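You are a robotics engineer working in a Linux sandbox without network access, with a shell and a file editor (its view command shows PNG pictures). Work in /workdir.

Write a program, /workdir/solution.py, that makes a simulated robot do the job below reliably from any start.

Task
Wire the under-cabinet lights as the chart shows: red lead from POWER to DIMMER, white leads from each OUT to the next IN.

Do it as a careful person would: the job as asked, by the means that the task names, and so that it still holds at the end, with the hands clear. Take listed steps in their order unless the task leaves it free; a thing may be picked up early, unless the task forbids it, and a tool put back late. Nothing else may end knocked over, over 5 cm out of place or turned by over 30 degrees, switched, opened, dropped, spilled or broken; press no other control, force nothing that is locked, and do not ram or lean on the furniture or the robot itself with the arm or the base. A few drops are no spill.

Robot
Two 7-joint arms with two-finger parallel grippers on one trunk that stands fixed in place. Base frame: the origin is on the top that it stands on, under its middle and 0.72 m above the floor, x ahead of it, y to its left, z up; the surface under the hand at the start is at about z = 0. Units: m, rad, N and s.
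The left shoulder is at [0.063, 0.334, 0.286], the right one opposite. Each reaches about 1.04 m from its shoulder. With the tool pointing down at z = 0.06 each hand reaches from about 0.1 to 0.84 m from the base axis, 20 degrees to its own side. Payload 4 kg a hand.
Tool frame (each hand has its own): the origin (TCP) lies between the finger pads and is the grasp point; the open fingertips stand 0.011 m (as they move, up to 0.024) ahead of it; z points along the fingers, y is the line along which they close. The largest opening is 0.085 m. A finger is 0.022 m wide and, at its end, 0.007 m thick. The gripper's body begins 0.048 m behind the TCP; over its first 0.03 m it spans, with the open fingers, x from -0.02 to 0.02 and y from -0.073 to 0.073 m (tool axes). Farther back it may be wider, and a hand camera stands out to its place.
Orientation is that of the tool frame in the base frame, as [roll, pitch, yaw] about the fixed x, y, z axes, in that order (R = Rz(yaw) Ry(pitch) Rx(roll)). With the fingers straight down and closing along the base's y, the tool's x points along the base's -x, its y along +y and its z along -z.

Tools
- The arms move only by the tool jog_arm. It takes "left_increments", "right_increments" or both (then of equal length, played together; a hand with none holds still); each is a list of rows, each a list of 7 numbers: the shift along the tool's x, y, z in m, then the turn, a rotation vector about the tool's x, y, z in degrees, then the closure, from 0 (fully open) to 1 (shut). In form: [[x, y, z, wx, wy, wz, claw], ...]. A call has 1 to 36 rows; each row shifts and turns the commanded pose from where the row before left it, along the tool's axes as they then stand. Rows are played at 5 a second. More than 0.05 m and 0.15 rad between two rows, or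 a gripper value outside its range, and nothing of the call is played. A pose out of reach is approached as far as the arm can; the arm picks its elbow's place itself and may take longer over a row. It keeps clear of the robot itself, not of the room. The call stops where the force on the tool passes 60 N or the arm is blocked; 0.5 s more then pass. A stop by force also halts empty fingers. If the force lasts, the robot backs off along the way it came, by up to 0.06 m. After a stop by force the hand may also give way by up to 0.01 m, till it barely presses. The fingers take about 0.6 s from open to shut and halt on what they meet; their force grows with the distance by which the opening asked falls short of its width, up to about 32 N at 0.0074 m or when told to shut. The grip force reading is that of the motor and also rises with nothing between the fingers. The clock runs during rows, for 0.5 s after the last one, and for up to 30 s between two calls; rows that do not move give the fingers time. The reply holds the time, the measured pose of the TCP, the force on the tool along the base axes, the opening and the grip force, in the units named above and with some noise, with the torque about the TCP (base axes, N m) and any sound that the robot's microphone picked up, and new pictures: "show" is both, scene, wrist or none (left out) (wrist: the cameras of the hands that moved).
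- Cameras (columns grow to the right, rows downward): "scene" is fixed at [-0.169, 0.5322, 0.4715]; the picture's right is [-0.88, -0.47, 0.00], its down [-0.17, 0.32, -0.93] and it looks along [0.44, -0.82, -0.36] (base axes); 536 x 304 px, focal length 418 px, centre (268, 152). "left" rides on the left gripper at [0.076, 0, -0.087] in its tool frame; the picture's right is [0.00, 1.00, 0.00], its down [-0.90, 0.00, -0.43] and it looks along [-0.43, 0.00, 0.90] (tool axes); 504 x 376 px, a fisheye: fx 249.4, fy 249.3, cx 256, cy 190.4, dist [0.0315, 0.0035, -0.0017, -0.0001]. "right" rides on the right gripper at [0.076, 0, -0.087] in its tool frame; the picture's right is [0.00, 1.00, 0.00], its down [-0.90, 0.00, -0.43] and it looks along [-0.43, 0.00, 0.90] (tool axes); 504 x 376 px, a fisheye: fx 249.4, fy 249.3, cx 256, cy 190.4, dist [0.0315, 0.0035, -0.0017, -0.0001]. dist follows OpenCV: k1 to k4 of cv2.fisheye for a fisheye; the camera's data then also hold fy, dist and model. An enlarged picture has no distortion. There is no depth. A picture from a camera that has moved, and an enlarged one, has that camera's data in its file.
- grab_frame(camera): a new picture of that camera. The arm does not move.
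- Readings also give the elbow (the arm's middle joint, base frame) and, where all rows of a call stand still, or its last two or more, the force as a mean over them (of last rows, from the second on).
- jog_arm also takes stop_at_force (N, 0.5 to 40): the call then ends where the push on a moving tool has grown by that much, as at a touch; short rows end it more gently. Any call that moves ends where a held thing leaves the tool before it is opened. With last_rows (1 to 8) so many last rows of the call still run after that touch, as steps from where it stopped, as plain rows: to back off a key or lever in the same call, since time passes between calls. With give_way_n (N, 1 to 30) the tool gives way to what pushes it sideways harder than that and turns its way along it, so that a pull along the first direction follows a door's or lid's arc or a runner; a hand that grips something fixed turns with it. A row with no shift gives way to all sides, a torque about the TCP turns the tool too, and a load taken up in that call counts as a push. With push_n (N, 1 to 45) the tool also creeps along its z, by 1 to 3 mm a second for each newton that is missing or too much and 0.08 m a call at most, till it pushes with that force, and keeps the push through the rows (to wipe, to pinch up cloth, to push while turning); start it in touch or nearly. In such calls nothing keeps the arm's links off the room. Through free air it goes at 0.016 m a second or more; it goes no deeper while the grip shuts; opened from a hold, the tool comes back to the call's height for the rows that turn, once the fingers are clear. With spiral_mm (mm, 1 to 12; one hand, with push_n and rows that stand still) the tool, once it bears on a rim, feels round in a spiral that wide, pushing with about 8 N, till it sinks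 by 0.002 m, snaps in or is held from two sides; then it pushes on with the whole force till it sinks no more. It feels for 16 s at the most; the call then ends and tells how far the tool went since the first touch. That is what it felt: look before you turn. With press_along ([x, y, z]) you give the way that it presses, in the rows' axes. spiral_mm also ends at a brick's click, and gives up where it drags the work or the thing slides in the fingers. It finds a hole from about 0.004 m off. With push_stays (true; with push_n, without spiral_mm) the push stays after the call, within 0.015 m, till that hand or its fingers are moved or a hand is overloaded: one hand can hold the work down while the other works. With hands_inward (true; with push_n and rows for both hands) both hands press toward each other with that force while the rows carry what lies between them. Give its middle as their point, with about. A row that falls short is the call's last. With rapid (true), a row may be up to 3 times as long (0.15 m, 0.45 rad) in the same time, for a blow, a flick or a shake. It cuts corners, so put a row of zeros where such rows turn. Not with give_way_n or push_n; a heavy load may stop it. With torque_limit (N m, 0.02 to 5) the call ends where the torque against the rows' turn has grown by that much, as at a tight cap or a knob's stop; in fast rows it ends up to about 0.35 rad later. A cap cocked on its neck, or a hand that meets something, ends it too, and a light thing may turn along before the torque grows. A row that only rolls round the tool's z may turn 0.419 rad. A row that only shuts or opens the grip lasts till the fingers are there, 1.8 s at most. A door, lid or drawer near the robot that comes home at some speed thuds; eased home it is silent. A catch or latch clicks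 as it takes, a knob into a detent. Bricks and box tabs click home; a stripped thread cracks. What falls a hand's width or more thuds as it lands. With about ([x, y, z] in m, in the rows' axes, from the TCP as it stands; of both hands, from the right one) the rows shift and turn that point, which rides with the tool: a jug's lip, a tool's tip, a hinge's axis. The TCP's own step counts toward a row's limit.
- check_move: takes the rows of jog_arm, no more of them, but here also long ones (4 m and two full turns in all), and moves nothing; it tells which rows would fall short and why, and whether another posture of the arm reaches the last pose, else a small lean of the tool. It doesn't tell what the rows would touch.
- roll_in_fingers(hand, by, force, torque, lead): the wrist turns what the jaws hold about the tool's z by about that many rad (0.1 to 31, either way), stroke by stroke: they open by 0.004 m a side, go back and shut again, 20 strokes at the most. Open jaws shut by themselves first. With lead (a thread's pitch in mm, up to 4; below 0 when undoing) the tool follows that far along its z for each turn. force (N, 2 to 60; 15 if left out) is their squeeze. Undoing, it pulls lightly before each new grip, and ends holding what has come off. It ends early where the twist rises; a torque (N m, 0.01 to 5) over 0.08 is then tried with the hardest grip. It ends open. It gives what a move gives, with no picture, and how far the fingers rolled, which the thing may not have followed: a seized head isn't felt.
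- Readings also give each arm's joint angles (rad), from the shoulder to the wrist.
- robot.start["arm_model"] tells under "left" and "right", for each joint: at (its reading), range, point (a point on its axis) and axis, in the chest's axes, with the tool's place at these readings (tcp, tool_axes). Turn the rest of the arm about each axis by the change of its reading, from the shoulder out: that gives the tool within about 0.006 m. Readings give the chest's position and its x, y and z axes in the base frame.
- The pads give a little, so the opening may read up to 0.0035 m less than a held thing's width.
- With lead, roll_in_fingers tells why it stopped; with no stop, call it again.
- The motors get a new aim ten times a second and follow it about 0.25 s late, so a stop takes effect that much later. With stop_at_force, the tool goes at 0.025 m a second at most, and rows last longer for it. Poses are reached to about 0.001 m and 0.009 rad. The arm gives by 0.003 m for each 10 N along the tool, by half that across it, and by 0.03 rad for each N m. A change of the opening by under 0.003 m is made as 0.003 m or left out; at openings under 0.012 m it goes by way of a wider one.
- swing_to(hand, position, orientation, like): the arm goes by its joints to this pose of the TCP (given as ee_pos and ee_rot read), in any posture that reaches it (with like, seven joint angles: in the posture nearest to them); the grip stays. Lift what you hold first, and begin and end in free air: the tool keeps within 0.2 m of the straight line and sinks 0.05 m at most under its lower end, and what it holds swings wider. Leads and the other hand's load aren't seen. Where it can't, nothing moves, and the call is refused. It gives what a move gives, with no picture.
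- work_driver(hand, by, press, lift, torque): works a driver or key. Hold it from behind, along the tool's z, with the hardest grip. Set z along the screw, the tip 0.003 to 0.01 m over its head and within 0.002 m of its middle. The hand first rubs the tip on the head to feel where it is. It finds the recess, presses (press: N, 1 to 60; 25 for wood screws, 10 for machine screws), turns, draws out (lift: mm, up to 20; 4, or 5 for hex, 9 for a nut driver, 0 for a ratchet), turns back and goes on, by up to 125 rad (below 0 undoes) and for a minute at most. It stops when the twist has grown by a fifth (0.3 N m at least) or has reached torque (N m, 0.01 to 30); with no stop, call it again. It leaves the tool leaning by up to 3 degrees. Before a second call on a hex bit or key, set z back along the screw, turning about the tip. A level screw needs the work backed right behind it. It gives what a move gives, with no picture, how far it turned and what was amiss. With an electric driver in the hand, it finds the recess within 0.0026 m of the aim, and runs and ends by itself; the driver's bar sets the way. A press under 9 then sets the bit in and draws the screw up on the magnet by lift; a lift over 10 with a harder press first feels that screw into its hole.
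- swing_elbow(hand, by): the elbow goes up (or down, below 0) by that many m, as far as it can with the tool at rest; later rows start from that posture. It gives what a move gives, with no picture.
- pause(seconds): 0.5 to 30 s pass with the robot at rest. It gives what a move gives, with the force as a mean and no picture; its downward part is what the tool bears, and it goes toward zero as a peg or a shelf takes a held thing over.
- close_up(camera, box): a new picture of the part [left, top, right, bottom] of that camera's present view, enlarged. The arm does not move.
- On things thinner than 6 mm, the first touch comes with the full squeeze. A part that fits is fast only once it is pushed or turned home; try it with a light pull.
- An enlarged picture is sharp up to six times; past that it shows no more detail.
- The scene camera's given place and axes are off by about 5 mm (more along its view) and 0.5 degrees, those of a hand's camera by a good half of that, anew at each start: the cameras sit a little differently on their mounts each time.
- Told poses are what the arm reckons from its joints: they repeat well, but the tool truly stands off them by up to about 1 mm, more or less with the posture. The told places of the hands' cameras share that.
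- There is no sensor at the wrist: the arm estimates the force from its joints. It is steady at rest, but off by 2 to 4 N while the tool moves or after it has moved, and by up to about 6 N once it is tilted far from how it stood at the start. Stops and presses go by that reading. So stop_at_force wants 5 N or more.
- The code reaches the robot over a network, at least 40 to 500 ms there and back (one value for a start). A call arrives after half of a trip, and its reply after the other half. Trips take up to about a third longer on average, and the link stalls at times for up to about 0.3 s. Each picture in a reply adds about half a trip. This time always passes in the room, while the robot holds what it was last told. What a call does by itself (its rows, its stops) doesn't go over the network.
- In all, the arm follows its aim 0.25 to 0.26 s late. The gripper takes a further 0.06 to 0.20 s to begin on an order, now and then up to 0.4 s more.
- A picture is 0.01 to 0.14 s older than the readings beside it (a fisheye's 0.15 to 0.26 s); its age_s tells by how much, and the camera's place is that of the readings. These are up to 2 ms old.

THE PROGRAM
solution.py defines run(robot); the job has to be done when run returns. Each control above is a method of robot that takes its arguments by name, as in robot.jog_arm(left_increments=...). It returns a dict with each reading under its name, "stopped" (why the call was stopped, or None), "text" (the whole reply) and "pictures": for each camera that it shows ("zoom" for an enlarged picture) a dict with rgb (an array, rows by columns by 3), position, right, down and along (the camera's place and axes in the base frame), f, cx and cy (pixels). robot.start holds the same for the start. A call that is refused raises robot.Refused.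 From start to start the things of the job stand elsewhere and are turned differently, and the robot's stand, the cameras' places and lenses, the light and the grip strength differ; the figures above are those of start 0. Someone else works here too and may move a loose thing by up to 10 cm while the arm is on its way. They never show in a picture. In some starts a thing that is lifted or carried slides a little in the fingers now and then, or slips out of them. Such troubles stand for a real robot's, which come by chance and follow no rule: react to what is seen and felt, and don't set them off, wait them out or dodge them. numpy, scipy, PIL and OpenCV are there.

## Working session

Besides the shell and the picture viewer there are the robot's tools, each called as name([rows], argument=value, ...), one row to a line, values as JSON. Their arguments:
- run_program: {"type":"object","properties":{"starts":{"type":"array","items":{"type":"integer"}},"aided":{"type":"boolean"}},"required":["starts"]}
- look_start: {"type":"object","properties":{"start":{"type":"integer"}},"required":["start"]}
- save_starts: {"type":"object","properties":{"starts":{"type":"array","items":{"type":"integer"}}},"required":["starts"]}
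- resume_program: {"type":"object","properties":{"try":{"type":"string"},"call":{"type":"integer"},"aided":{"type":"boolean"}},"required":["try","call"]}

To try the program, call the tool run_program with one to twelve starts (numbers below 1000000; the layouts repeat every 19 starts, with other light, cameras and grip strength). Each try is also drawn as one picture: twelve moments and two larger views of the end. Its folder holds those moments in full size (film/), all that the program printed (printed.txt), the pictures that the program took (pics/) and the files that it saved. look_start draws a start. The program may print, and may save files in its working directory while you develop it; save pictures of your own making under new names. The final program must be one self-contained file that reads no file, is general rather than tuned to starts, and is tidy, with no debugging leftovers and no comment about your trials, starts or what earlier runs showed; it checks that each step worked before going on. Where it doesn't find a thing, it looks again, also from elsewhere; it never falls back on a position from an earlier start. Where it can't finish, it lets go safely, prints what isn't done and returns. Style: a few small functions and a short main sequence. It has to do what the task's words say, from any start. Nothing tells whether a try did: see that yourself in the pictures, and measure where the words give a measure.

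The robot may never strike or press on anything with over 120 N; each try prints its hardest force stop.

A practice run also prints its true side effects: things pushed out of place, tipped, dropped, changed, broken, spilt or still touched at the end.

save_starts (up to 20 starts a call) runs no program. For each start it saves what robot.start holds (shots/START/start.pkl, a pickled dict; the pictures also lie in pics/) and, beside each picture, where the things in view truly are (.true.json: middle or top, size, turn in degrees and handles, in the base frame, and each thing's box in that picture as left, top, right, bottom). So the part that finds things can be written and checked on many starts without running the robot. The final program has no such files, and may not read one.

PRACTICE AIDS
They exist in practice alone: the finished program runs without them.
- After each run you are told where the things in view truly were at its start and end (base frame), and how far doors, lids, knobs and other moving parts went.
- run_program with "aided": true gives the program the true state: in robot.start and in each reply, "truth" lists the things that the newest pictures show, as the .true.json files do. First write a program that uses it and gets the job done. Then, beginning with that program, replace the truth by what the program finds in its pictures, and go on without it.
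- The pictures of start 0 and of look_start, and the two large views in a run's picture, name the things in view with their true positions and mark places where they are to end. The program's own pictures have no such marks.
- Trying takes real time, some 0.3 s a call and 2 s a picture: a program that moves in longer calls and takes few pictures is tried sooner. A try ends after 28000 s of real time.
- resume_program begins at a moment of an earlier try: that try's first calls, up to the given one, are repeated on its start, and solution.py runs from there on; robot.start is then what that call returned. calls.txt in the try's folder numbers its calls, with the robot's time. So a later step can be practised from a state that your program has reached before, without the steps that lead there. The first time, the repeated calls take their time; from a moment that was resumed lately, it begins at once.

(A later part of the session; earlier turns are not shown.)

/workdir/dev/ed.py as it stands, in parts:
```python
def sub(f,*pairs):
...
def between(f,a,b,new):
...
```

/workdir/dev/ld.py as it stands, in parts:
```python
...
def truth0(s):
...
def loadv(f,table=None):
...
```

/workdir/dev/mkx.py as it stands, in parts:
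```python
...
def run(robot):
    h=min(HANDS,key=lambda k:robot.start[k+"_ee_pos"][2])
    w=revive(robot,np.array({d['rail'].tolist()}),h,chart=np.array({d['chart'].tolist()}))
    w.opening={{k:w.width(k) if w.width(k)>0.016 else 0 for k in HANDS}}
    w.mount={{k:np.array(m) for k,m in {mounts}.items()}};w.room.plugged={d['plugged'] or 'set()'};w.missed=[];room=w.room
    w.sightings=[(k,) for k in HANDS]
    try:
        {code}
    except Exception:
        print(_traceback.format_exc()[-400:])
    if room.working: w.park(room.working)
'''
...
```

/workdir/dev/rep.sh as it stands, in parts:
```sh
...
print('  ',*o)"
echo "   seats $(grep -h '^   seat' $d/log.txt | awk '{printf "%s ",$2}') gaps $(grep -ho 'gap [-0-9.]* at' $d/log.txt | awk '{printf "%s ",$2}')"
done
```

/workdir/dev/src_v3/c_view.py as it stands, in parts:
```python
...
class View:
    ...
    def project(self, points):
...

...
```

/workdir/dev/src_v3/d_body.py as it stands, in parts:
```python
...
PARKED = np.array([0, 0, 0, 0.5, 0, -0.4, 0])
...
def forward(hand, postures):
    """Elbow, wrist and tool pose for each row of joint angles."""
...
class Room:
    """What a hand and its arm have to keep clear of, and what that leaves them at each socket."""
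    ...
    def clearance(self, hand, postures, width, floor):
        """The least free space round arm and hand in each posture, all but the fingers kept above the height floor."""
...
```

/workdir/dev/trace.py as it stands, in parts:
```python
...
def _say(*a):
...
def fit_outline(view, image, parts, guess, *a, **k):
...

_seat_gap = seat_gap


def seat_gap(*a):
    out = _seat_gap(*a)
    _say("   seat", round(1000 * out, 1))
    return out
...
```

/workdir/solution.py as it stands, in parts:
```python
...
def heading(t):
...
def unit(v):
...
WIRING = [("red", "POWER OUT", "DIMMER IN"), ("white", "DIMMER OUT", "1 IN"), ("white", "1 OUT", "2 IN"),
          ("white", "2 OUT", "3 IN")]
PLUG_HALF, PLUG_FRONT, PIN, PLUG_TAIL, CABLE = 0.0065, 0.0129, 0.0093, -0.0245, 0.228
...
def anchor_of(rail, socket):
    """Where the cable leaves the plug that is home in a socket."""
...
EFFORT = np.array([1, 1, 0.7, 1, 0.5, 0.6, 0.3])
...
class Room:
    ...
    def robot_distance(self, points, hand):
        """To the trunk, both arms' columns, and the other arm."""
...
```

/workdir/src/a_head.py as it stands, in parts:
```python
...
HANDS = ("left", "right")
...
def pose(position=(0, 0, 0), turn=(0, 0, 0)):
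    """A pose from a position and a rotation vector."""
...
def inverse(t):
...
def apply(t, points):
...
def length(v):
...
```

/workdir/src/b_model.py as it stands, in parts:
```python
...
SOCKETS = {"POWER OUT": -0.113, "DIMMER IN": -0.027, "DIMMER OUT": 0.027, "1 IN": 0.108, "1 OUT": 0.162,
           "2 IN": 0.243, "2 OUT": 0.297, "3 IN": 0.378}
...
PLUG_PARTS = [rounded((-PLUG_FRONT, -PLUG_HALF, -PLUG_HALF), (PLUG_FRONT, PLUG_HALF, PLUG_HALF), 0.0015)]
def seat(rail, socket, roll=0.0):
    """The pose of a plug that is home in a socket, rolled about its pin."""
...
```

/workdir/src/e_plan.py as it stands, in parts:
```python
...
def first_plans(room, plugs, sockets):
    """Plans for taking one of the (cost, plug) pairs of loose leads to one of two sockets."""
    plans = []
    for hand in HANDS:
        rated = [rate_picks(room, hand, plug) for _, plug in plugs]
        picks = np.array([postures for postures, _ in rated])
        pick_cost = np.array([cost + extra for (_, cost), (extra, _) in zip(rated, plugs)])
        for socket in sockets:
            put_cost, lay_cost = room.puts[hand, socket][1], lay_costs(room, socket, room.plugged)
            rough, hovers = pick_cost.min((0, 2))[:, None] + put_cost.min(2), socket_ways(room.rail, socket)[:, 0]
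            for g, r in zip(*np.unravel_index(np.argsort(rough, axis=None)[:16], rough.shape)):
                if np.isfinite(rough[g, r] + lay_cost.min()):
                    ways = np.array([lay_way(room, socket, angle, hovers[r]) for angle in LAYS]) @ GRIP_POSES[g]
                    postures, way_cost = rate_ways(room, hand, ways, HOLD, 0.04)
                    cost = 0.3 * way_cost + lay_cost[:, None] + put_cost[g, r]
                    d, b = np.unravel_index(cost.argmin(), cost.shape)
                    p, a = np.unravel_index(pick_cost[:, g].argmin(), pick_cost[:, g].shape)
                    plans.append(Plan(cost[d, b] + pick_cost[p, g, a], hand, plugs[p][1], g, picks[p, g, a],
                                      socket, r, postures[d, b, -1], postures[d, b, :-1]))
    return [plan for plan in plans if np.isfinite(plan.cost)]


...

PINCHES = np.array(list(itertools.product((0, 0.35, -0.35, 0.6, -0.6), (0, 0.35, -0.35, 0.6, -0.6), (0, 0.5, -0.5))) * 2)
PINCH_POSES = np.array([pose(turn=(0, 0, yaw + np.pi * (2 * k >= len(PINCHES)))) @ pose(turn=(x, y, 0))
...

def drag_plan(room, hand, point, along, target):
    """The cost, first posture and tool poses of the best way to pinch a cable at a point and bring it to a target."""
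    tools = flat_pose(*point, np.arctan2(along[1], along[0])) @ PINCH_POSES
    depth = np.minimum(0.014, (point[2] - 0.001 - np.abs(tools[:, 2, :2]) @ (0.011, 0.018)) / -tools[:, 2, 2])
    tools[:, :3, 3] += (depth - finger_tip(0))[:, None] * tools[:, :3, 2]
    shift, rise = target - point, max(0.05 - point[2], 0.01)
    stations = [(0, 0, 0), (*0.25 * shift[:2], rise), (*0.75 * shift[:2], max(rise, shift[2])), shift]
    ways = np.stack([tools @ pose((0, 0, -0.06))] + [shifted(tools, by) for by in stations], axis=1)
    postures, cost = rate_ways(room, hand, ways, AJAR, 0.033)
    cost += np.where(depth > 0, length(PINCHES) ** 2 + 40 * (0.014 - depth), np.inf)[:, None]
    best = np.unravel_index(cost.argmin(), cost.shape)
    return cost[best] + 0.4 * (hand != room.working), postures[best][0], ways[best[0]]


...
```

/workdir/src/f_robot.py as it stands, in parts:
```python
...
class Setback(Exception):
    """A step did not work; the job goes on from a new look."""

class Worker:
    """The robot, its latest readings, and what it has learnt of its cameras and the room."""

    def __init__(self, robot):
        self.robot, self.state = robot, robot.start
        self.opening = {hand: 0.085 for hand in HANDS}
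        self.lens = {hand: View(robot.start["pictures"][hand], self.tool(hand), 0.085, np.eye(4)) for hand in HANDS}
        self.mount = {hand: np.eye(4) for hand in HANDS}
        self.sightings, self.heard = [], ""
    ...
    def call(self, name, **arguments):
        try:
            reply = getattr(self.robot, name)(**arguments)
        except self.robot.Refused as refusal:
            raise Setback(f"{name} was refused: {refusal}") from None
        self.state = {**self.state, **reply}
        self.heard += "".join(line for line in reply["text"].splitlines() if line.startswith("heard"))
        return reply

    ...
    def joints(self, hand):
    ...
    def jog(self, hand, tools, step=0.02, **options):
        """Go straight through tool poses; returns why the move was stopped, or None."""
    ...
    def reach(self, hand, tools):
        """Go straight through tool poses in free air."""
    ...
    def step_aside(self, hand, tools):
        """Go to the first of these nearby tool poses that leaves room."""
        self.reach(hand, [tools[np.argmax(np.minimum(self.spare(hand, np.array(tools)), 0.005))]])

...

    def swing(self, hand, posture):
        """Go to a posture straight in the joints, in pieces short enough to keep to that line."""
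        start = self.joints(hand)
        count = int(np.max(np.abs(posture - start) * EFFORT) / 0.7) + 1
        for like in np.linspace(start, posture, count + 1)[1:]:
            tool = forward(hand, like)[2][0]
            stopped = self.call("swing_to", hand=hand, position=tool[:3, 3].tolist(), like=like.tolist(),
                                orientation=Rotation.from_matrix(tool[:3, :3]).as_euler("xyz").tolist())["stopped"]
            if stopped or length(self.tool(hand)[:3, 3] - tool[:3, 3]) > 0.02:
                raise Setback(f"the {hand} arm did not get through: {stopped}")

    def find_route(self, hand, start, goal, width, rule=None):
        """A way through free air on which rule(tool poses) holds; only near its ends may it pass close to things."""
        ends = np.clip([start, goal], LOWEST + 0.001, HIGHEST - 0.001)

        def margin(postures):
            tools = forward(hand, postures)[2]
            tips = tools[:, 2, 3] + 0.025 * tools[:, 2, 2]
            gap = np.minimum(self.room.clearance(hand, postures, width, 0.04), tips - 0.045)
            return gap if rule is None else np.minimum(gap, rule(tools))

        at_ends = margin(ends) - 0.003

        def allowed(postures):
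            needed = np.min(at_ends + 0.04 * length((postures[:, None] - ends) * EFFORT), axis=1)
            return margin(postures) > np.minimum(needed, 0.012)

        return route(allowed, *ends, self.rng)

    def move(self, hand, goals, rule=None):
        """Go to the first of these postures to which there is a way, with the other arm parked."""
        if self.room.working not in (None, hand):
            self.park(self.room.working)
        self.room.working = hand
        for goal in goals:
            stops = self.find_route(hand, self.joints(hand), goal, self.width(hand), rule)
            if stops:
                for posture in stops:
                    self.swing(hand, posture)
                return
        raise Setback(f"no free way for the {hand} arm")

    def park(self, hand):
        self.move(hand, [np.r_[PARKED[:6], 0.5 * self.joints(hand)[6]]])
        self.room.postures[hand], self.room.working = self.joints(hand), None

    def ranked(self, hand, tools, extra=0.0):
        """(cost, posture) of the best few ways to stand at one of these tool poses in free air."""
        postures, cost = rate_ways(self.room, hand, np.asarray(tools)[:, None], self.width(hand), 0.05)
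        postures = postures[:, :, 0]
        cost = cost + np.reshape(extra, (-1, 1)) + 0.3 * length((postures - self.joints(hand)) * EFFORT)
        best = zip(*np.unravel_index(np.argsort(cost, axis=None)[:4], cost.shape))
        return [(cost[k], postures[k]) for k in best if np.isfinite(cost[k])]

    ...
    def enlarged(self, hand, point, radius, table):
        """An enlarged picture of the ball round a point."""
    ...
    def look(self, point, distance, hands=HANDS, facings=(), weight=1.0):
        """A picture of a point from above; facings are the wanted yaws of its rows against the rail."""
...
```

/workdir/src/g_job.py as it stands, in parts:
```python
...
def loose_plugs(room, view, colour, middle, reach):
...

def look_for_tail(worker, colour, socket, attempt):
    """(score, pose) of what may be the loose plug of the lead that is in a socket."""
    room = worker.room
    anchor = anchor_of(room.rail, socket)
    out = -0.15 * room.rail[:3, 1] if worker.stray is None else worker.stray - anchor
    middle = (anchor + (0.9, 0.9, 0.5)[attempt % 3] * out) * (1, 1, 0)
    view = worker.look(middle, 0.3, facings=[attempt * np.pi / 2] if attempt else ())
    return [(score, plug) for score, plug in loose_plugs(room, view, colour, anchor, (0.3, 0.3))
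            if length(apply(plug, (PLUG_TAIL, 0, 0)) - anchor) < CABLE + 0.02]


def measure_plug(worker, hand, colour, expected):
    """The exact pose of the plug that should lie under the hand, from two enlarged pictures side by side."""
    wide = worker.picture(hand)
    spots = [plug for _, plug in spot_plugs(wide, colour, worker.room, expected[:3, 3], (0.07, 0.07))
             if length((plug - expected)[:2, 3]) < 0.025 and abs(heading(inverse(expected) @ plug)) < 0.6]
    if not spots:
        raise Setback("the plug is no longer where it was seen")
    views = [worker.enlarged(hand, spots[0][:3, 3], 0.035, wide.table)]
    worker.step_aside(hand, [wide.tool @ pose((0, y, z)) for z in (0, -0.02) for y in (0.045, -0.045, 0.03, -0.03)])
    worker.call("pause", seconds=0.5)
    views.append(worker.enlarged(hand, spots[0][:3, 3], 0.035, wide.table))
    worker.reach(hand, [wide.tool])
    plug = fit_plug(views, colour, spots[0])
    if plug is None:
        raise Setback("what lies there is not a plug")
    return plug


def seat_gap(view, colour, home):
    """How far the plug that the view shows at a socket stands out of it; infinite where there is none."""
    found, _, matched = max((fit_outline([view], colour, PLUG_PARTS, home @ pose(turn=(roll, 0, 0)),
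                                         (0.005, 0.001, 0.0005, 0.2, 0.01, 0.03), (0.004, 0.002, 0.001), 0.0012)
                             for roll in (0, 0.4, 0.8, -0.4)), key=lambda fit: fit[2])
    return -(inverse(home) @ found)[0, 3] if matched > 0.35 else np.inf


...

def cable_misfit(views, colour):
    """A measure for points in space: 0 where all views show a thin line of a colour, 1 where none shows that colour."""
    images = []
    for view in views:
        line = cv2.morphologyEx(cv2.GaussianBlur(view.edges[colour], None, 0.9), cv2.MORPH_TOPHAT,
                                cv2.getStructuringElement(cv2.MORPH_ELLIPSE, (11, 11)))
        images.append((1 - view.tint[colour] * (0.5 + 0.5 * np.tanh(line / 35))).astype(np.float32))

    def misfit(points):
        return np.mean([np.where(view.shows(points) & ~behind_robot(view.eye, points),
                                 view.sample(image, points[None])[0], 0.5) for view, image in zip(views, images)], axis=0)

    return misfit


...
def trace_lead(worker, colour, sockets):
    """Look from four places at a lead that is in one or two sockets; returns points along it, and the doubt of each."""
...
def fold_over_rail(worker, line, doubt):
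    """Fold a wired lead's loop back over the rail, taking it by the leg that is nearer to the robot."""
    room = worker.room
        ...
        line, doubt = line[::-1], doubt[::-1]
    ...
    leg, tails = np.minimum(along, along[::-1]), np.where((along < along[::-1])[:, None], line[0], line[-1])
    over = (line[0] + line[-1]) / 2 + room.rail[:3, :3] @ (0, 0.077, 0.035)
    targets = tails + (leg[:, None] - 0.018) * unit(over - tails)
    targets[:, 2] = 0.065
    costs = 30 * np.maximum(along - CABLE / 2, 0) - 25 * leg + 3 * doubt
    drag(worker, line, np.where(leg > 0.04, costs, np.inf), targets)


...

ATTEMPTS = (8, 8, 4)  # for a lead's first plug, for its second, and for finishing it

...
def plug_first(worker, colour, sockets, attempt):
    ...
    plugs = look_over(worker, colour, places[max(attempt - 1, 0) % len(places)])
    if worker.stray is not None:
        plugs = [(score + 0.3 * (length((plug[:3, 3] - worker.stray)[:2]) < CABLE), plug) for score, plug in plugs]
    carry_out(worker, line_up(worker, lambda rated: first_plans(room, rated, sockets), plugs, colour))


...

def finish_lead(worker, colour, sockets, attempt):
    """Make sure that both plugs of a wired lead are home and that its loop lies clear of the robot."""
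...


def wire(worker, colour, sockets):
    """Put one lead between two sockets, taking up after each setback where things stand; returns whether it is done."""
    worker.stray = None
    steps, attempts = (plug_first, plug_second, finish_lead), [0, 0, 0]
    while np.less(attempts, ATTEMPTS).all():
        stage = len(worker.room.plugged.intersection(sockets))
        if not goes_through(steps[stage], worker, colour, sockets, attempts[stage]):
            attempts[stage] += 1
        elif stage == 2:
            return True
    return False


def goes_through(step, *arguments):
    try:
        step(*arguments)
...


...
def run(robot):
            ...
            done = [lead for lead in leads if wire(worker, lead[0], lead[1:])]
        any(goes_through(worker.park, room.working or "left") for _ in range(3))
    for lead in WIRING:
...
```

View /workdir/dev/s.png

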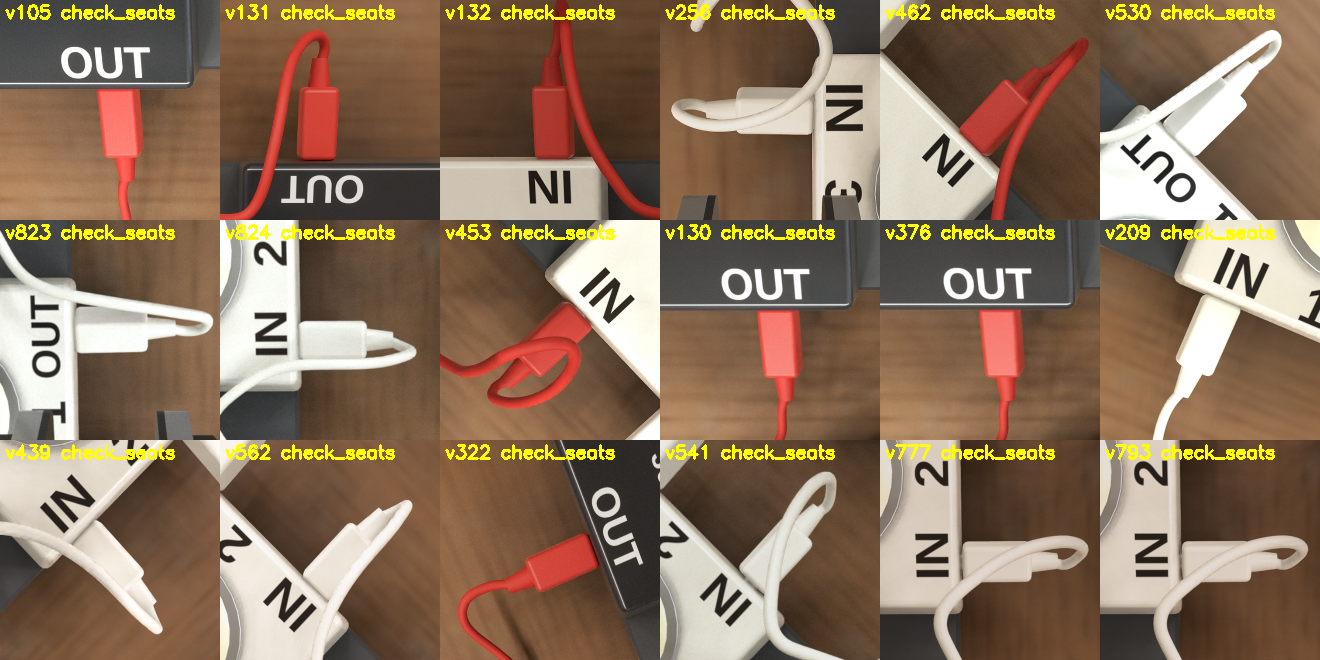

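```bash
cd /workdir && cat > dev/t34.py <<'EOF'
exec(open('/workdir/dev/ld.py').read())
from multiprocessing import Pool
def m(view,colour,place):
    return max(fit_outline([view], colour, PLUG_PARTS, place @ pose(turn=(roll, 0, 0)),
        (0.001, 0.001, 0.0003, 0.2, 0.01, 0.03), (0.003, 0.002, 0.001), 0.0012)[2] for roll in (0, 0.4, 0.8, -0.4))
def one(d):
    o=[]
    for f in sorted(glob.glob(d+'/v*.pkl')):
        e=pickle.load(open(f,'rb'))
        if e['step'][-1:]!=['check_seats']: continue
        if e['p'].get('model')=='fisheye': tab=loadv(f).table;continue
        v=loadv(f,tab);rail=e['rail']
        so=min(SOCKETS,key=lambda s:length(v.project(seat(rail,s)[:3,3])-np.array(v.rgb.shape[1::-1])/2))
        col='red' if SOCKETS[so]<0 else 'white';h=seat(rail,so)
        o.append([m(v,col,h@pose(x)) for x in ((0,0,0),(-0.007,0,0),(0.007,0,0),(0,0.027,0))])
    return o
cv2.setNumThreads(1)
o=np.array(sum(Pool(4).map(one,sorted(glob.glob('/workdir/runs/03[34]*'))),[]))
P=[0,1,5,25,50,75,95,99,100]
print(len(o));print('home',np.percentile(o[:,0],P).round(2));print('false',np.percentile(o[:,1]-o[:,0],P).round(2));print('true',np.percentile(o[:,0]-o[:,2],P).round(2));print('absent',np.percentile(o[:,3],P).round(2))
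EOF
nproc; time python dev/t34.py 2>&1 | cut -c1-260
```

```text
2
246
home [0.57 0.59 0.65 0.8  0.89 0.91 0.93 0.94 0.96]
false [-0.56 -0.54 -0.52 -0.47 -0.43 -0.33 -0.06  0.01  0.03]
true [0.01 0.11 0.2  0.3  0.4  0.49 0.54 0.56 0.57]
absent [0.   0.   0.   0.   0.   0.04 0.16 0.22 0.25]
real	0m9.135s
user	0m16.023s
sys	0m0.380s
```

```bash
cd /workdir && grep -h -B2 -A3 REFUSED runs/034_start32/log.txt | sed 's/\([0-9]\.[0-9]\{3\}\)[0-9]*/\1/g' | cut -c1-330; grep -l REFUSED runs/0[23]*/log.txt | tr '\n' ' '; grep -n -B3 "did not get to its place" runs/034_start40/log.txt | head -14 | cut -c1-200; python - <<'EOF'
exec(open('/workdir/dev/ld.py').read())
R=pickle.load(open('/workdir/dev/rails2.pkl','rb'))
print([ (s,np.round([f([apply(inverse(R[s]),t['centre'])[1] for t in truth0(s) if 'plug' in t['name']] or [0]) for f in (min,max)],2).tolist()) for s in range(19)])
v=loadv('/workdir/runs/034_start40/v'+sorted(f[-7:] for f in glob.glob('/workdir/runs/034_start40/v1*.pkl'))[-1],np.zeros(3))
room=Room(v.d['rail'],{h:PARKED for h in HANDS});room.chart=v.d['chart']
Q=np.linspace([1.44, 0.75, 0.28, 1.62, -0.35, 0.61, -0.31],[1.3947,0.6639,0.0105,1.7875,-0.24,0.2286,1.78],9)
print(room.clearance('left',Q,0.013,0.04),forward('left',Q)[2][:,:3,3])
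EOF
```

```text
98 t187 swing r [-0.026, 0.189, 0.084] [1.46, 0.75, -0.54, 1.67, 0.68, 0.81, 0.0] dq 0.01 [-0.6, -1.0, -1.1] 0.012 
99 t189 swing r [0.077, 0.216, 0.111] [1.42, 0.61, -0.35, 1.89, 1.05, 0.49, 0.57] dq 0.01 [-0.5, 0.2, -1.4] 0.013 
100 REFUSED swing_to {'hand': 'right', 'position': [0.122, 0.179, 0.133], 'like': [1.404, 0.457, -0.075, 2.132, 1.621, 0.055, 1.331], 'orientation': [3.041, 0.547, -1.910]} swing_to was refused: it found no way there; nothing moved
>> give_back [4.6 right DIMMER IN side1 lean0 roll0 gap0.004 plug(u-0.255 v-0.202 z0.006 h-160 p-0)]
101 t193 swing r [-0.071, 0.155, 0.085] [1.45, 0.79, -0.64, 1.61, 0.56, 0.93, -0.29] dq 0.02 [3.5, 0.2, 0.7] 0.012 
102 t197 jog r 13 {'stop_at_force': 10} [-0.083, 0.178, 0.027] [1.52, 0.93, -0.58, 1.53, 0.62, 0.86, -0.23] [0.8, -1.5, -0.5] 0.012 
runs/034_start32/log.txt runs/034_start40/log.txt 831-540 t889 jog r 5 {} [0.1393, -0.179, 0.166] [2.31, -0.24, 1.58, 2.47, -0.07, 0.83, -2.15] [0.5, 2.9, -1.3] 0.0221 stops so far: 1, the hardest at 75 N
832-542 grab_frame right
833-543 t892 jog r 5 {} [0.1661, -0.1335, 0.1436] [3.06, -0.98, 1.76, 2.09, 0.5, 1.28, -3.07] [-1.2, 2.1, -1.7] 0.0221 stops so far: 1, the hardest at 75 N
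834:!! trace_lead the right hand did not get to its place: None
835:!! finish_lead the right hand did not get to its place: None
--
857-553 t903 jog r 5 {} [0.1403, -0.1791, 0.1657] [2.33, -0.24, 1.62, 2.46, -0.08, 0.83, -2.12] [-0.8, 2.8, -1.8] 0.0221 stops so far: 1, the hardest at 75 N
858-555 grab_frame right
859-556 t906 jog r 5 {} [0.165, -0.1339, 0.1436] [3.06, -0.97, 1.76, 2.1, 0.5, 1.27, -3.06] [0.7, 2.5, -1.9] 0.0221 stops so far: 1, the hardest at 75 N
860:!! trace_lead the right hand did not get to its place: None
861:!! finish_lead the right hand did not get to its place: None
--
883-566 t917 jog r 5 {} [0.14, -0.1795, 0.1659] [2.34, -0.24, 1.62, 2.46, -0.08, 0.84, -2.13] [0.4, 3.3, -0.9] 0.0221 stops so far: 1, the hardest at 75 N
884-568 grab_frame right
[(0, [0.11, 0.24]), (1, [0.12, 0.23]), (2, [0.12, 0.21]), (3, [0.11, 0.2]), (4, [0.13, 0.22]), (5, [0.12, 0.25]), (6, [0.12, 0.21]), (7, [0.11, 0.19]), (8, [0.11, 0.23]), (9, [0.13, 0.33]), (10, [0.11, 0.26]), (11, [0.11, 0.21]), (12, [0.1, 0.25]), (13, [0.11, 0.18]), (14, [0.12, 0.19]), (15, [0.12, 0.23]), (16, [0.14, 0.25]), (17, [0.12, 0.19]), (18, [0.12, 0.27])]
[0.0049 0.0054 0.0073 0.0093 0.0114 0.0143 0.0042 0.0041 0.0081] [[ 0.2282 -0.2125  0.0744]
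 [ 0.2207 -0.2187  0.0753]
 [ 0.2128 -0.2249  0.0769]
 [ 0.2043 -0.2312  0.079 ]
 [ 0.1954 -0.2374  0.0818]
 [ 0.1859 -0.2436  0.0853]
 [ 0.1759 -0.2497  0.0894]
 [ 0.1655 -0.2556  0.0941]
 [ 0.1546 -0.2614  0.0995]]
```

```bash
cd /workdir && cat > /tmp/e2.py <<'EOF'
exec(open('/workdir/dev/ed.py').read())
between('g_job.py','def seat_gap(','def cable_misfit(','''def is_seated(view, colour, home):
    """Whether the view shows a plug that is home, rather than one that stands out of its socket or none."""
    inside, outside = (max(fit_outline([view], colour, PLUG_PARTS, home @ pose((-gap, 0, 0), (roll, 0, 0)),
                                       (0.001, 0.001, 0.0003, 0.2, 0.01, 0.03), (0.003, 0.002, 0.001), 0.0012)[2]
                           for roll in (0, 0.4, 0.8, -0.4)) for gap in (0, 0.007))
    return inside > max(0.38, outside - 0.12)


def check_seats(worker, colour, sockets):
    """See that the plugs are still home in these sockets; a doubtful one gets a second look from another side."""
    room, facings = worker.room, ()
    for _ in range(2):
        homes = {socket: seat(room.rail, socket) for socket in sockets}
        wide = worker.look(np.mean([home[:3, 3] for home in homes.values()], axis=0), 0.22, facings=facings)
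        sockets = [socket for socket, home in homes.items()
                   if not is_seated(worker.enlarged(room.working, home[:3, 3], 0.035, wide.table), colour, home)]
        if not sockets:
            return
        facings = [heading(wide.camera) - heading(room.rail) + turn for turn in (1.6, -1.6)]
    room.plugged.difference_update(sockets)
    worker.stray = apply(homes[sockets[0]], (-0.08, 0, 0))
    raise Setback("a plug has come out again")


''')
between('g_job.py','def look_for_tail(','def measure_plug(','''def may_trail(room, socket, plug):
    """Whether a loose plug may belong to the lead that was laid out from a socket: before the rail, and in reach."""
    in_reach = length(apply(plug, (PLUG_TAIL, 0, 0)) - anchor_of(room.rail, socket)) < CABLE + 0.02
    return in_reach and (inverse(room.rail) @ plug)[1, 3] < 0


def look_for_tail(worker, colour, socket, attempt):
    """(score, pose) of what may be the loose plug of the lead that is in a socket."""
    room = worker.room
    anchor = anchor_of(room.rail, socket)
    out = -0.15 * room.rail[:3, 1] if worker.stray is None else worker.stray - anchor
    middle = (anchor + (0.9, 0.9, 0.5)[attempt % 3] * out) * (1, 1, 0)
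    view = worker.look(middle, 0.3, facings=[attempt * np.pi / 2] if attempt else ())
    plugs = [(score, plug, length((plug[:3, 3] - anchor - out)[:2]))
             for score, plug in loose_plugs(room, view, colour, anchor, (0.3, 0.3))]
    return [(score - 2 * off, plug) for score, plug, off in plugs if off < 0.025 or may_trail(room, socket, plug)]


''')
sub('g_job.py','''    if worker.stray is not None:
        plugs = [(score + 0.3''','''    half_done = [a for _, *pair in WIRING for a, b in (pair, pair[::-1]) if a in room.plugged and b not in room.plugged]
    plugs = [(score, plug) for score, plug in plugs if not any(may_trail(room, socket, plug) for socket in half_done)]
    if worker.stray is not None:
        plugs = [(score + 0.3''',
'''    targets = tails + (leg[:, None] - 0.018) * unit(over - tails)
    targets[:, 2] = 0.065
''','''    slope = np.arcsin(0.04 / np.maximum(leg - 0.016, 0.055))[:, None]
    targets = tails + (leg[:, None] - 0.016) * (np.cos(slope) * unit(over - tails) + np.sin(slope) * (0, 0, 1))
''',
"over = (line[0] + line[-1]) / 2 + room.rail[:3, :3] @ (0, 0.077, 0.035)","over = (line[0] + line[-1]) / 2 + 0.077 * room.rail[:3, 1]",
'''            attempts[stage] += 1
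''','''            attempts[stage] += 1
            if attempts[stage] % 2 == 0:
                goes_through(worker.park)
''',
'''any(goes_through(worker.park, room.working or "left") for _ in range(3))''','''any(goes_through(worker.park) for _ in range(3))''',
'''    for hand in HANDS:
        worker.park(hand)
''','''    for room.working in HANDS:
        worker.park()
''')
between('g_job.py','def finish_lead(','def wire(','''def finish_lead(worker, colour, sockets):
    """Make sure that both plugs of a wired lead are home and that its loop lies clear of the robot."""
    room = worker.room
    loop = apply(room.rail, (np.mean([SOCKETS[socket] for socket in sockets]), -0.075, 0.02))
    for folds in range(3):
        check_seats(worker, colour, sockets)
        if room.robot_distance(loop, room.working) > 0.1:
            return
        line, doubt = trace_lead(worker, colour, sockets)
        if room.robot_distance(line, room.working).min() > 0.0105:
            return
        if folds < 2:
            fold_over_rail(worker, line, doubt)
    raise Setback("the lead still lies against the robot")


''')
between('g_job.py','def wire(','def goes_through(','''def wire(worker, colour, sockets):
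    """Put one lead between two sockets, taking up after each setback where things stand; returns whether it is done."""
    worker.stray, attempts = None, [0, 0, 0]
    while np.less(attempts, ATTEMPTS).all():
        stage = len(worker.room.plugged.intersection(sockets))
        if stage == 2 and goes_through(finish_lead, worker, colour, sockets):
            return True
        if stage == 2 or not goes_through((plug_first, plug_second)[stage], worker, colour, sockets, attempts[stage]):
            attempts[stage] += 1
            if attempts[stage] % 2 == 0:
                goes_through(worker.park)
    return False


''')
sub('g_job.py','''    for room.working in HANDS:
        worker.park()
''','''    for hand in HANDS:
        room.working = hand
        worker.park()
''',"ATTEMPTS = (8, 8, 4)","ATTEMPTS = (8, 8, 3)")
sub('f_robot.py','''class Worker:''','''class Refusal(Setback):
    """The robot refused a call, and nothing moved."""


class Worker:''','raise Setback(f"{name} was refused: {refusal}")','raise Refusal(f"{name} was refused: {refusal}")',
'''        """Go to the first of these nearby tool poses that leaves room."""
        self.reach(hand,''','''        """Go toward the first of these nearby tool poses that leaves room."""
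        self.jog(hand,''',
'''            self.park(self.room.working)
''','''            self.park()
''')
between('f_robot.py','    def swing(','    def find_route(','''    def swing(self, hand, posture, piece=0.7):
        """Go to a posture straight in the joints, in pieces short enough to keep to that line."""
        start = self.joints(hand)
        count = int(np.max(np.abs(posture - start) * EFFORT) / piece) + 1
        for like in np.linspace(start, posture, count + 1)[1:]:
            tool = forward(hand, like)[2][0]
            angles = Rotation.from_matrix(tool[:3, :3]).as_euler("xyz")
            try:
                stopped = self.call("swing_to", hand=hand, position=tool[:3, 3].tolist(), orientation=angles.tolist(),
                                    like=like.tolist())["stopped"]
            except Refusal:
                if piece < 0.2:
                    raise
                self.swing(hand, posture, 0.45 * piece)
                return
            if stopped or length(self.tool(hand)[:3, 3] - tool[:3, 3]) > 0.02:
                raise Setback(f"the {hand} arm did not get through: {stopped}")

''')
between('f_robot.py','    def park(','    def ranked(','''    def park(self):
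        """Raise the working arm, if there is one, out of the way."""
        hand = self.room.working
        if hand:
            self.move(hand, [np.r_[PARKED[:6], 0.5 * self.joints(hand)[6]]])
            self.room.postures[hand], self.room.working = self.joints(hand), None

''')
between('e_plan.py','PINCHES =','def drag_plan(','''PINCH_TILTS = (0, 0.35, -0.35, 0.6, -0.6, 0.85, -0.85)
PINCHES = np.array([(x, y, skew, side) for x in PINCH_TILTS for y in PINCH_TILTS if np.hypot(x, y) < 1
                    for skew in (0, 0.5, -0.5) for side in (0, np.pi)])
PINCH_POSES = np.array([pose(turn=(0, 0, skew + side)) @ pose(turn=(x, y, 0)) @ np.diag([1.0, -1, -1, 1])
                        for x, y, skew, side in PINCHES])


''')
sub('e_plan.py',"length(PINCHES) ** 2","length(PINCHES[:, :3]) ** 2")
p='/workdir/dev/trace.py';s=open(p).read()
s=s.replace('''_seat_gap = seat_gap


def seat_gap(*a):
    out = _seat_gap(*a)
    _say("   seat", round(1000 * out, 1))''','''_is_seated = is_seated


def is_seated(*a):
    out = _is_seated(*a)
    _say("   seat", int(out))''');open(p,'w').write(s)
p='/workdir/dev/mkx.py';s=open(p).read().replace("if room.working: w.park(room.working)","w.park()");open(p,'w').write(s)
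p='/workdir/dev/rep.sh';s=open(p).read().replace('''{printf "%s ",$2}') gaps''','''{printf "%s",$2}') gaps''');open(p,'w').write(s)
EOF
python /tmp/e2.py && dev/build.sh && python -m pyflakes solution.py 2>&1 | head; python -c "import solution"; rm -f log.txt
```

```text
1670 solution.py
python3.13: No module named pyflakes
```

run_program(starts=[59,75,78,94,22,26,28])

```text
start 59: the program ran to its end; ended at 1045 s after 619 calls; force stops 0; side effects: none; picture: runs/035_start59/film.png
truly, at the start (base frame, m): red lead middle [0.3, -0.405, 0.003]; red plug middle [0.299, -0.273, 0.007], turned -30.0 degrees; red plug middle [0.302, -0.536, 0.007], turned -14.0 degrees; white lead middle [0.264, -0.07, 0.003]; white plug middle [0.264, 0.062, 0.007], turned -22.0 degrees; white plug middle [0.264, -0.202, 0.007], turned -39.0 degrees; white lead middle [0.325, -0.038, 0.003]; white plug middle [0.33, 0.094, 0.007], turned -24.0 degrees; white plug middle [0.32, -0.17, 0.007], turned -41.0 degrees; white lead middle [0.347, -0.442, 0.003]; white plug middle [0.351, -0.31, 0.007], turned -23.0 degrees; white plug middle [0.344, -0.573, 0.007], turned -40.0 degrees; wiring chart middle [0.508, -0.227, 0.133], turned -83.0 degrees
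truly, at the end (base frame, m): red lead middle [0.061, -0.066, 0.012]; red plug middle [0.125, -0.086, 0.024], turned -178.0 degrees; white lead middle [0.084, -0.459, 0.011]; white plug middle [0.151, -0.409, 0.025], turned 92.0 degrees; white plug middle [0.158, -0.489, 0.024], turned -99.0 degrees; white lead middle [0.063, -0.196, 0.013]; white plug middle [0.136, -0.221, 0.024], turned 180.0 degrees; white lead middle [0.112, -0.348, 0.03]; white plug middle [0.146, -0.355, 0.025], turned 93.0 degrees; white plug middle [0.14, -0.275, 0.026], turned -48.0 degrees
setback: no hand can get at the cable
setback: no hand can get at the cable
setback: a plug has come out again
setback: no plug is to be seen that a hand can take to its socket
setback: no plug is to be seen that a hand can take to its socket
setback: no hand can get at the cable
setback: no plug is to be seen that a hand can take to its socket
setback: no plug is to be seen that a hand can take to its socket
setback: no plug is to be seen that a hand can take to its socket
setback: no hand can get at the cable
setback: no plug is to be seen that a hand can take to its socket
not done: the white lead from 1 OUT to 2 IN
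END t 1044.9 calls 619 plugged 7

start 75: the program ran to its end; ended at 1106 s after 551 calls; force stops 0; side effects: undercab white2 lead is still touched; picture: runs/035_start75/film.png
truly, at the start (base frame, m): red lead middle [0.319, -0.393, 0.003]; red plug middle [0.293, -0.264, 0.007], turned -19.0 degrees; red plug middle [0.346, -0.522, 0.007], turned -3.0 degrees; white lead middle [0.296, -0.062, 0.003]; white plug middle [0.293, 0.07, 0.007], turned -20.0 degrees; white plug middle [0.3, -0.193, 0.007], turned -37.0 degrees; white lead middle [0.368, 0.003, 0.003]; white plug middle [0.404, 0.129, 0.007], turned -37.0 degrees; white plug middle [0.333, -0.125, 0.007], turned -54.0 degrees; white lead middle [0.364, -0.337, 0.003]; white plug middle [0.339, -0.208, 0.007], turned -11.0 degrees; white plug middle [0.389, -0.467, 0.007], turned -28.0 degrees; wiring chart middle [0.501, -0.217, 0.133], turned -84.0 degrees
truly, at the end (base frame, m): red lead middle [0.096, 0.011, 0.049]; red plug middle [0.134, -0.028, 0.025], turned 58.0 degrees; red plug middle [0.124, 0.058, 0.026], turned -1.0 degrees; white lead middle [0.076, -0.138, 0.012]; white plug middle [0.149, -0.162, 0.025], turned -6.0 degrees; white plug middle [0.14, -0.082, 0.025], turned 178.0 degrees; white lead middle [0.12, -0.292, 0.013]; white plug middle [0.155, -0.216, 0.025], turned -80.0 degrees; white plug middle [0.165, -0.296, 0.025], turned 95.0 degrees; white lead middle [0.106, -0.403, 0.011]; white plug middle [0.17, -0.35, 0.024], turned 88.0 degrees; white plug middle [0.18, -0.43, 0.025], turned -88.0 degrees
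setback: the lead still lies against the robot
END t 1105.4 calls 551 plugged 8

start 78: the program ran to its end; ended at 1366 s after 666 calls; force stops 0; side effects: none; picture: runs/035_start78/film.png
truly, at the start (base frame, m): red lead middle [0.3, -0.405, 0.003]; red plug middle [0.299, -0.273, 0.007], turned -30.0 degrees; red plug middle [0.302, -0.536, 0.007], turned -14.0 degrees; white lead middle [0.264, -0.07, 0.003]; white plug middle [0.264, 0.062, 0.007], turned -22.0 degrees; white plug middle [0.264, -0.202, 0.007], turned -39.0 degrees; white lead middle [0.325, -0.038, 0.003]; white plug middle [0.33, 0.094, 0.007], turned -24.0 degrees; white plug middle [0.32, -0.17, 0.007], turned -41.0 degrees; white lead middle [0.347, -0.442, 0.003]; white plug middle [0.351, -0.31, 0.007], turned -23.0 degrees; white plug middle [0.344, -0.573, 0.007], turned -40.0 degrees; wiring chart middle [0.508, -0.227, 0.133], turned -83.0 degrees
truly, at the end (base frame, m): red lead middle [0.062, -0.067, 0.011]; red plug middle [0.125, -0.086, 0.025], turned 25.0 degrees; white lead middle [0.101, -0.476, 0.018]; white plug middle [0.152, -0.409, 0.025], turned 95.0 degrees; white plug middle [0.158, -0.49, 0.025], turned -82.0 degrees; white lead middle [0.069, -0.201, 0.016]; white plug middle [0.136, -0.22, 0.026], turned -94.0 degrees; white lead middle [0.11, -0.348, 0.027]; white plug middle [0.146, -0.355, 0.025], turned 92.0 degrees; white plug middle [0.135, -0.275, 0.023], turned 173.0 degrees
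setback: the plug did not snap in
setback: no plug is to be seen that a hand can take to its socket
setback: no hand can get at the cable
setback: no plug is to be seen that a hand can take to its socket
setback: no hand can get at the cable
setback: no plug is to be seen that a hand can take to its socket
setback: no hand can get at the cable
setback: no plug is to be seen that a hand can take to its socket
setback: no plug is to be seen that a hand can take to its socket
setback: no plug is to be seen that a hand can take to its socket
setback: no plug is to be seen that a hand can take to its socket
setback: no plug is to be seen that a hand can take to its socket
setback: no hand can get at the cable
setback: no plug is to be seen that a hand can take to its socket
setback: the fingers missed the cable
setback: no plug is to be seen that a hand can take to its socket
not done: the white lead from 1 OUT to 2 IN
END t 1365.7 calls 666 plugged 7

start 94: the program ran to its end; ended at 1073 s after 564 calls; force stops 0; side effects: none; picture: runs/035_start94/film.png
truly, at the start (base frame, m): red lead middle [0.319, -0.393, 0.003]; red plug middle [0.293, -0.264, 0.007], turned -19.0 degrees; red plug middle [0.346, -0.522, 0.007], turned -3.0 degrees; white lead middle [0.296, -0.062, 0.003]; white plug middle [0.293, 0.07, 0.007], turned -20.0 degrees; white plug middle [0.3, -0.194, 0.007], turned -37.0 degrees; white lead middle [0.368, 0.002, 0.003]; white plug middle [0.404, 0.129, 0.007], turned -37.0 degrees; white plug middle [0.333, -0.125, 0.007], turned -54.0 degrees; white lead middle [0.364, -0.337, 0.003]; white plug middle [0.339, -0.208, 0.007], turned -11.0 degrees; white plug middle [0.389, -0.467, 0.007], turned -28.0 degrees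; wiring chart middle [0.501, -0.217, 0.133], turned -84.0 degrees
truly, at the end (base frame, m): red plug middle [0.134, -0.028, 0.026], turned 177.0 degrees; white lead middle [0.156, -0.253, 0.043]; white plug middle [0.164, -0.296, 0.025], turned -85.0 degrees; white plug middle [0.155, -0.216, 0.025], turned 96.0 degrees; white lead middle [0.077, -0.14, 0.013]; white plug middle [0.149, -0.162, 0.025], turned -38.0 degrees; white plug middle [0.14, -0.082, 0.025], turned 174.0 degrees; white lead middle [0.131, -0.404, 0.027]; white plug middle [0.171, -0.35, 0.025], turned 97.0 degrees; white plug middle [0.18, -0.431, 0.025], turned -77.0 degrees
END t 1072.4 calls 564 plugged 8

start 22: the program ran to its end; ended at 749 s after 485 calls; force stops 0; side effects: none; picture: runs/035_start22/film.png
truly, at the start (base frame, m): red lead middle [0.353, -0.326, 0.003]; red plug middle [0.336, -0.196, 0.007], turned -23.0 degrees; red plug middle [0.37, -0.457, 0.007], turned -7.0 degrees; white lead middle [0.29, 0.039, 0.003]; white plug middle [0.262, 0.167, 0.007], turned -9.0 degrees; white plug middle [0.319, -0.09, 0.007], turned -26.0 degrees; white lead middle [0.286, 0.152, 0.003]; white plug middle [0.226, 0.269, 0.007], turned 5.0 degrees; white plug middle [0.347, 0.035, 0.007], turned -11.0 degrees; white lead middle [0.401, -0.209, 0.003]; white plug middle [0.366, -0.082, 0.007], turned -6.0 degrees; white plug middle [0.436, -0.336, 0.007], turned -23.0 degrees; wiring chart middle [0.52, -0.03, 0.133], turned -73.0 degrees
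truly, at the end (base frame, m): red lead middle [0.083, 0.068, 0.024]; red plug middle [0.13, 0.095, 0.025], turned 15.0 degrees; red plug middle [0.146, 0.011, 0.025], turned -7.0 degrees; white lead middle [0.123, -0.236, 0.013]; white plug middle [0.198, -0.254, 0.025], turned -79.0 degrees; white plug middle [0.183, -0.174, 0.025], turned 103.0 degrees; white lead middle [0.175, -0.334, 0.028]; white plug middle [0.225, -0.386, 0.025], turned -78.0 degrees; white plug middle [0.209, -0.307, 0.025], turned 104.0 degrees; white lead middle [0.097, -0.103, 0.013]; white plug middle [0.157, -0.042, 0.025], turned -94.0 degrees; white plug middle [0.172, -0.121, 0.025], turned 162.0 degrees
END t 748.6 calls 485 plugged 8

start 26: the program ran to its end; ended at 715 s after 394 calls; force stops 0; side effects: none; picture: runs/035_start26/film.png
truly, at the start (base frame, m): red lead middle [0.524, -0.227, 0.003]; red plug middle [0.429, -0.137, 0.007], turned 16.0 degrees; red plug middle [0.62, -0.318, 0.007], turned 32.0 degrees; white lead middle [0.192, 0.123, 0.003]; white plug middle [0.098, 0.216, 0.007], turned 24.0 degrees; white plug middle [0.286, 0.031, 0.007], turned 7.0 degrees; white lead middle [0.27, 0.099, 0.003]; white plug middle [0.187, 0.201, 0.007], turned 17.0 degrees; white plug middle [0.354, -0.003, 0.007], turned 0.0 degrees; white lead middle [0.539, -0.166, 0.003]; white plug middle [0.453, -0.067, 0.007], turned 19.0 degrees; white plug middle [0.626, -0.265, 0.007], turned 2.0 degrees; wiring chart middle [0.503, 0.135, 0.133], turned -36.0 degrees
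truly, at the end (base frame, m): red lead middle [0.093, -0.028, 0.012]; red plug middle [0.098, 0.028, 0.025], turned 131.0 degrees; red plug middle [0.154, -0.037, 0.025], turned 113.0 degrees; white lead middle [0.347, -0.366, 0.013]; white plug middle [0.367, -0.282, 0.025], turned -51.0 degrees; white plug middle [0.42, -0.343, 0.025], turned 136.0 degrees; white lead middle [0.259, -0.265, 0.012]; white plug middle [0.278, -0.18, 0.025], turned 31.0 degrees; white plug middle [0.331, -0.241, 0.024], turned -146.0 degrees; white lead middle [0.17, -0.161, 0.013]; white plug middle [0.19, -0.078, 0.025], turned 90.0 degrees; white plug middle [0.243, -0.139, 0.025], turned 94.0 degrees
END t 715.1 calls 394 plugged 8

start 28: the program ran to its end; ended at 618 s after 385 calls; force stops 0; side effects: none; picture: runs/035_start28/film.png
truly, at the start (base frame, m): red lead middle [0.503, -0.191, 0.003]; red plug middle [0.409, -0.098, 0.007], turned 14.0 degrees; red plug middle [0.596, -0.283, 0.007], turned 30.0 degrees; white lead middle [0.267, 0.064, 0.003]; white plug middle [0.179, 0.162, 0.007], turned 21.0 degrees; white plug middle [0.357, -0.033, 0.007], turned 4.0 degrees; white lead middle [0.294, 0.102, 0.003]; white plug middle [0.215, 0.207, 0.007], turned 15.0 degrees; white plug middle [0.374, -0.003, 0.007], turned -2.0 degrees; white lead middle [0.532, -0.031, 0.003]; white plug middle [0.41, 0.018, 0.007], turned 47.0 degrees; white plug middle [0.655, -0.079, 0.007], turned 30.0 degrees; wiring chart middle [0.509, 0.166, 0.133], turned -37.0 degrees
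truly, at the end (base frame, m): red lead middle [0.107, -0.077, 0.013]; red plug middle [0.181, -0.057, 0.025], turned -109.0 degrees; red plug middle [0.125, 0.009, 0.025], turned -88.0 degrees; white lead middle [0.371, -0.386, 0.012]; white plug middle [0.444, -0.365, 0.024], turned 42.0 degrees; white plug middle [0.392, -0.303, 0.025], turned -3.0 degrees; white lead middle [0.202, -0.183, 0.016]; white plug middle [0.269, -0.159, 0.025], turned 27.0 degrees; white plug middle [0.216, -0.098, 0.024], turned -133.0 degrees; white lead middle [0.283, -0.284, 0.013]; white plug middle [0.357, -0.262, 0.025], turned 24.0 degrees; white plug middle [0.304, -0.2, 0.025], turned 45.0 degrees
END t 618.3 calls 385 plugged 8
```

```bash
cd /workdir && dev/rep.sh 035 | grep -E "^==|^   " | cut -c1-260; grep "   line" runs/035_start75/log.txt | tail -4 | cut -c1-240; f=$(grep "   line" runs/035_start75/log.txt | grep "2 IN\|2 OUT" | tail -2 | awk '{print $2}'); C=4 S=330 python dev/sl.py $(for n in $f; do echo 035_start75:$n; done)
```

```text
== 035_start22 END t 748.6 calls 485 plugged 8
   14N(0.8,-0.6,-0.2) 17N(0.3,0.,-0.2) 15N(0.4,-0.5,-0.3) 14N(0.5,-0.5,-0.2) 19N(0.6,-0.3,-0.6) 15N(0.5,-0.2,-0.7) 14N(1.2,-0.2,-0.3) 18N(0.6,-0.1,-0.7)
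   seats 1111111111111111 gaps 50.0 41.5 21.1 65.2 51.4 41.2 20.5 64.5 
== 035_start26 END t 715.1 calls 394 plugged 8
   13N(-1.2,0.2,0.7) 11N NOSNAP(-8.7,-0.4,-0.3) 22N(-4.4,-0.2,-0.7) 12N(-0.7,-0.1,-0.6) 13N(0.1,0.3,0.1) 13N(-0.5,0.3,-0.9) 10N(-0.3,-0.1,-0.3) 13N(0.1,-0.,-0.5) 16N(-0.8,-0.4,-0.2)
   seats 1111111111111111 gaps 17.6 17.5 
== 035_start28 END t 618.3 calls 385 plugged 8
   9N(-1.,-0.4,-0.4) 10N(-1.,-0.8,-0.4) 11N(-1.6,-0.7,-0.2) 17N(-1.5,-0.4,-0.8) 18N(-0.9,-0.2,1.3) 8N(1.1,-0.5,-0.3) 13N(-1.3,-0.6,-1.1) 15N(-0.6,-0.3,-0.6)
   seats 1111111111111111 gaps 43.5 43.6 
== 035_start59 END t 1044.9 calls 619 plugged 7
   29N(0.1,-0.4,-1.1) 20N(-0.1,-0.4,-0.5) 36N(-0.9,-0.3,-0.5) 20N(0.1,-0.4,-0.3) 19N(-0.1,-0.4,-1.7) 24N(-0.1,-0.1,-0.7) 14N(0.4,-0.6,-0.6) 19N(0.5,-0.5,-1.)
   seats 1111111001111111111111 gaps 22.4 9.0 8.3 44.6 44.4 21.6 11.6 11.1 12.1 46.6 46.3 
== 035_start75 END t 1105.4 calls 551 plugged 8
   15N(-0.9,-0.9,-0.6) 19N(-1.6,-0.8,-0.6) 19N(-2.1,-0.7,-0.) 12N(-2.,-1.,-0.4) 14N NOSNAP(-8.9,-0.3,-1.) 14N(-4.8,-0.3,-1.1) 18N(-1.,-1.,-0.5) 7N(-0.8,-0.8,-0.7) 8N(-1.,-0.9,-0.6)
   seats 111111111111111111111111 gaps -11.4 -11.9 -11.4 -11.8 22.1 10.8 19.5 21.7 11.1 37.0 
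== 035_start78 END t 1365.7 calls 666 plugged 7
   14N(-1.,-0.3,-0.5) 11N(-1.5,-0.1,-0.) 27N(-1.8,-0.,-0.7) 32N NOSNAP(-5.5,-0.1,0.1) 18N(-0.3,-0.3,-0.4) 15N(-1.6,-0.5,0.4) 14N(-1.6,-0.6,-0.3) 12N(-1.7,-0.5,-0.3)
   seats 111111111111111111 gaps 21.0 8.2 7.0 5.4 41.8 47.3 20.9 22.3 11.0 10.0 40.6 51.1 
== 035_start94 END t 1072.4 calls 564 plugged 8
   19N(-1.,-1.1,-0.4) 19N(-0.6,-0.9,-0.3) 16N(-1.,-0.7,-0.2) 9N(0.2,-0.8,-0.2) 11N(0.2,-0.7,-0.6) 13N(0.4,-0.8,-0.3) 11N(-0.5,-0.6,-0.6) 15N(-0.3,-0.8,-0.2)
   seats 111111111111111111111111 gaps 3.0 -1.1 18.2 10.6 2.6 30.7 17.9 10.5 19.9 32.4 
   line 418 ('1 OUT', '2 IN') gap 19.5 at 17 misfit 0.25 [[167, -54, 24], [195, -57, 16], [222, -62, 5], [247, -56, 16], [274, -52, 20], [286, -54, 16], [258, -55, 21], [243, -37, 25]]
   line 507 ('POWER OUT', 'DIMMER IN') gap 21.7 at 25 misfit 0.16 [[-117, -37, 36], [-107, -21, 59], [-96, -30, 44], [-92, -58, 50], [-71, -73, 62], [-43, -69, 62], [-28, -45, 54], [-27, -37, 25]]
   line 526 ('2 OUT', '3 IN') gap 11.1 at 10 misfit 0.03 [[294, -54, 22], [305, -79, 8], [322, -103, 5], [344, -123, 4], [372, -117, 5], [385, -92, 8], [378, -66, 20], [378, -37, 25]]
   line 543 ('1 OUT', '2 IN') gap 37.0 at 37 misfit 0.24 [[160, -33, 18], [158, -8, 31], [165, 3, 55], [176, 5, 83], [238, 4, 61], [246, 0, 33], [247, -22, 16], [243, -37, 25]]
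```

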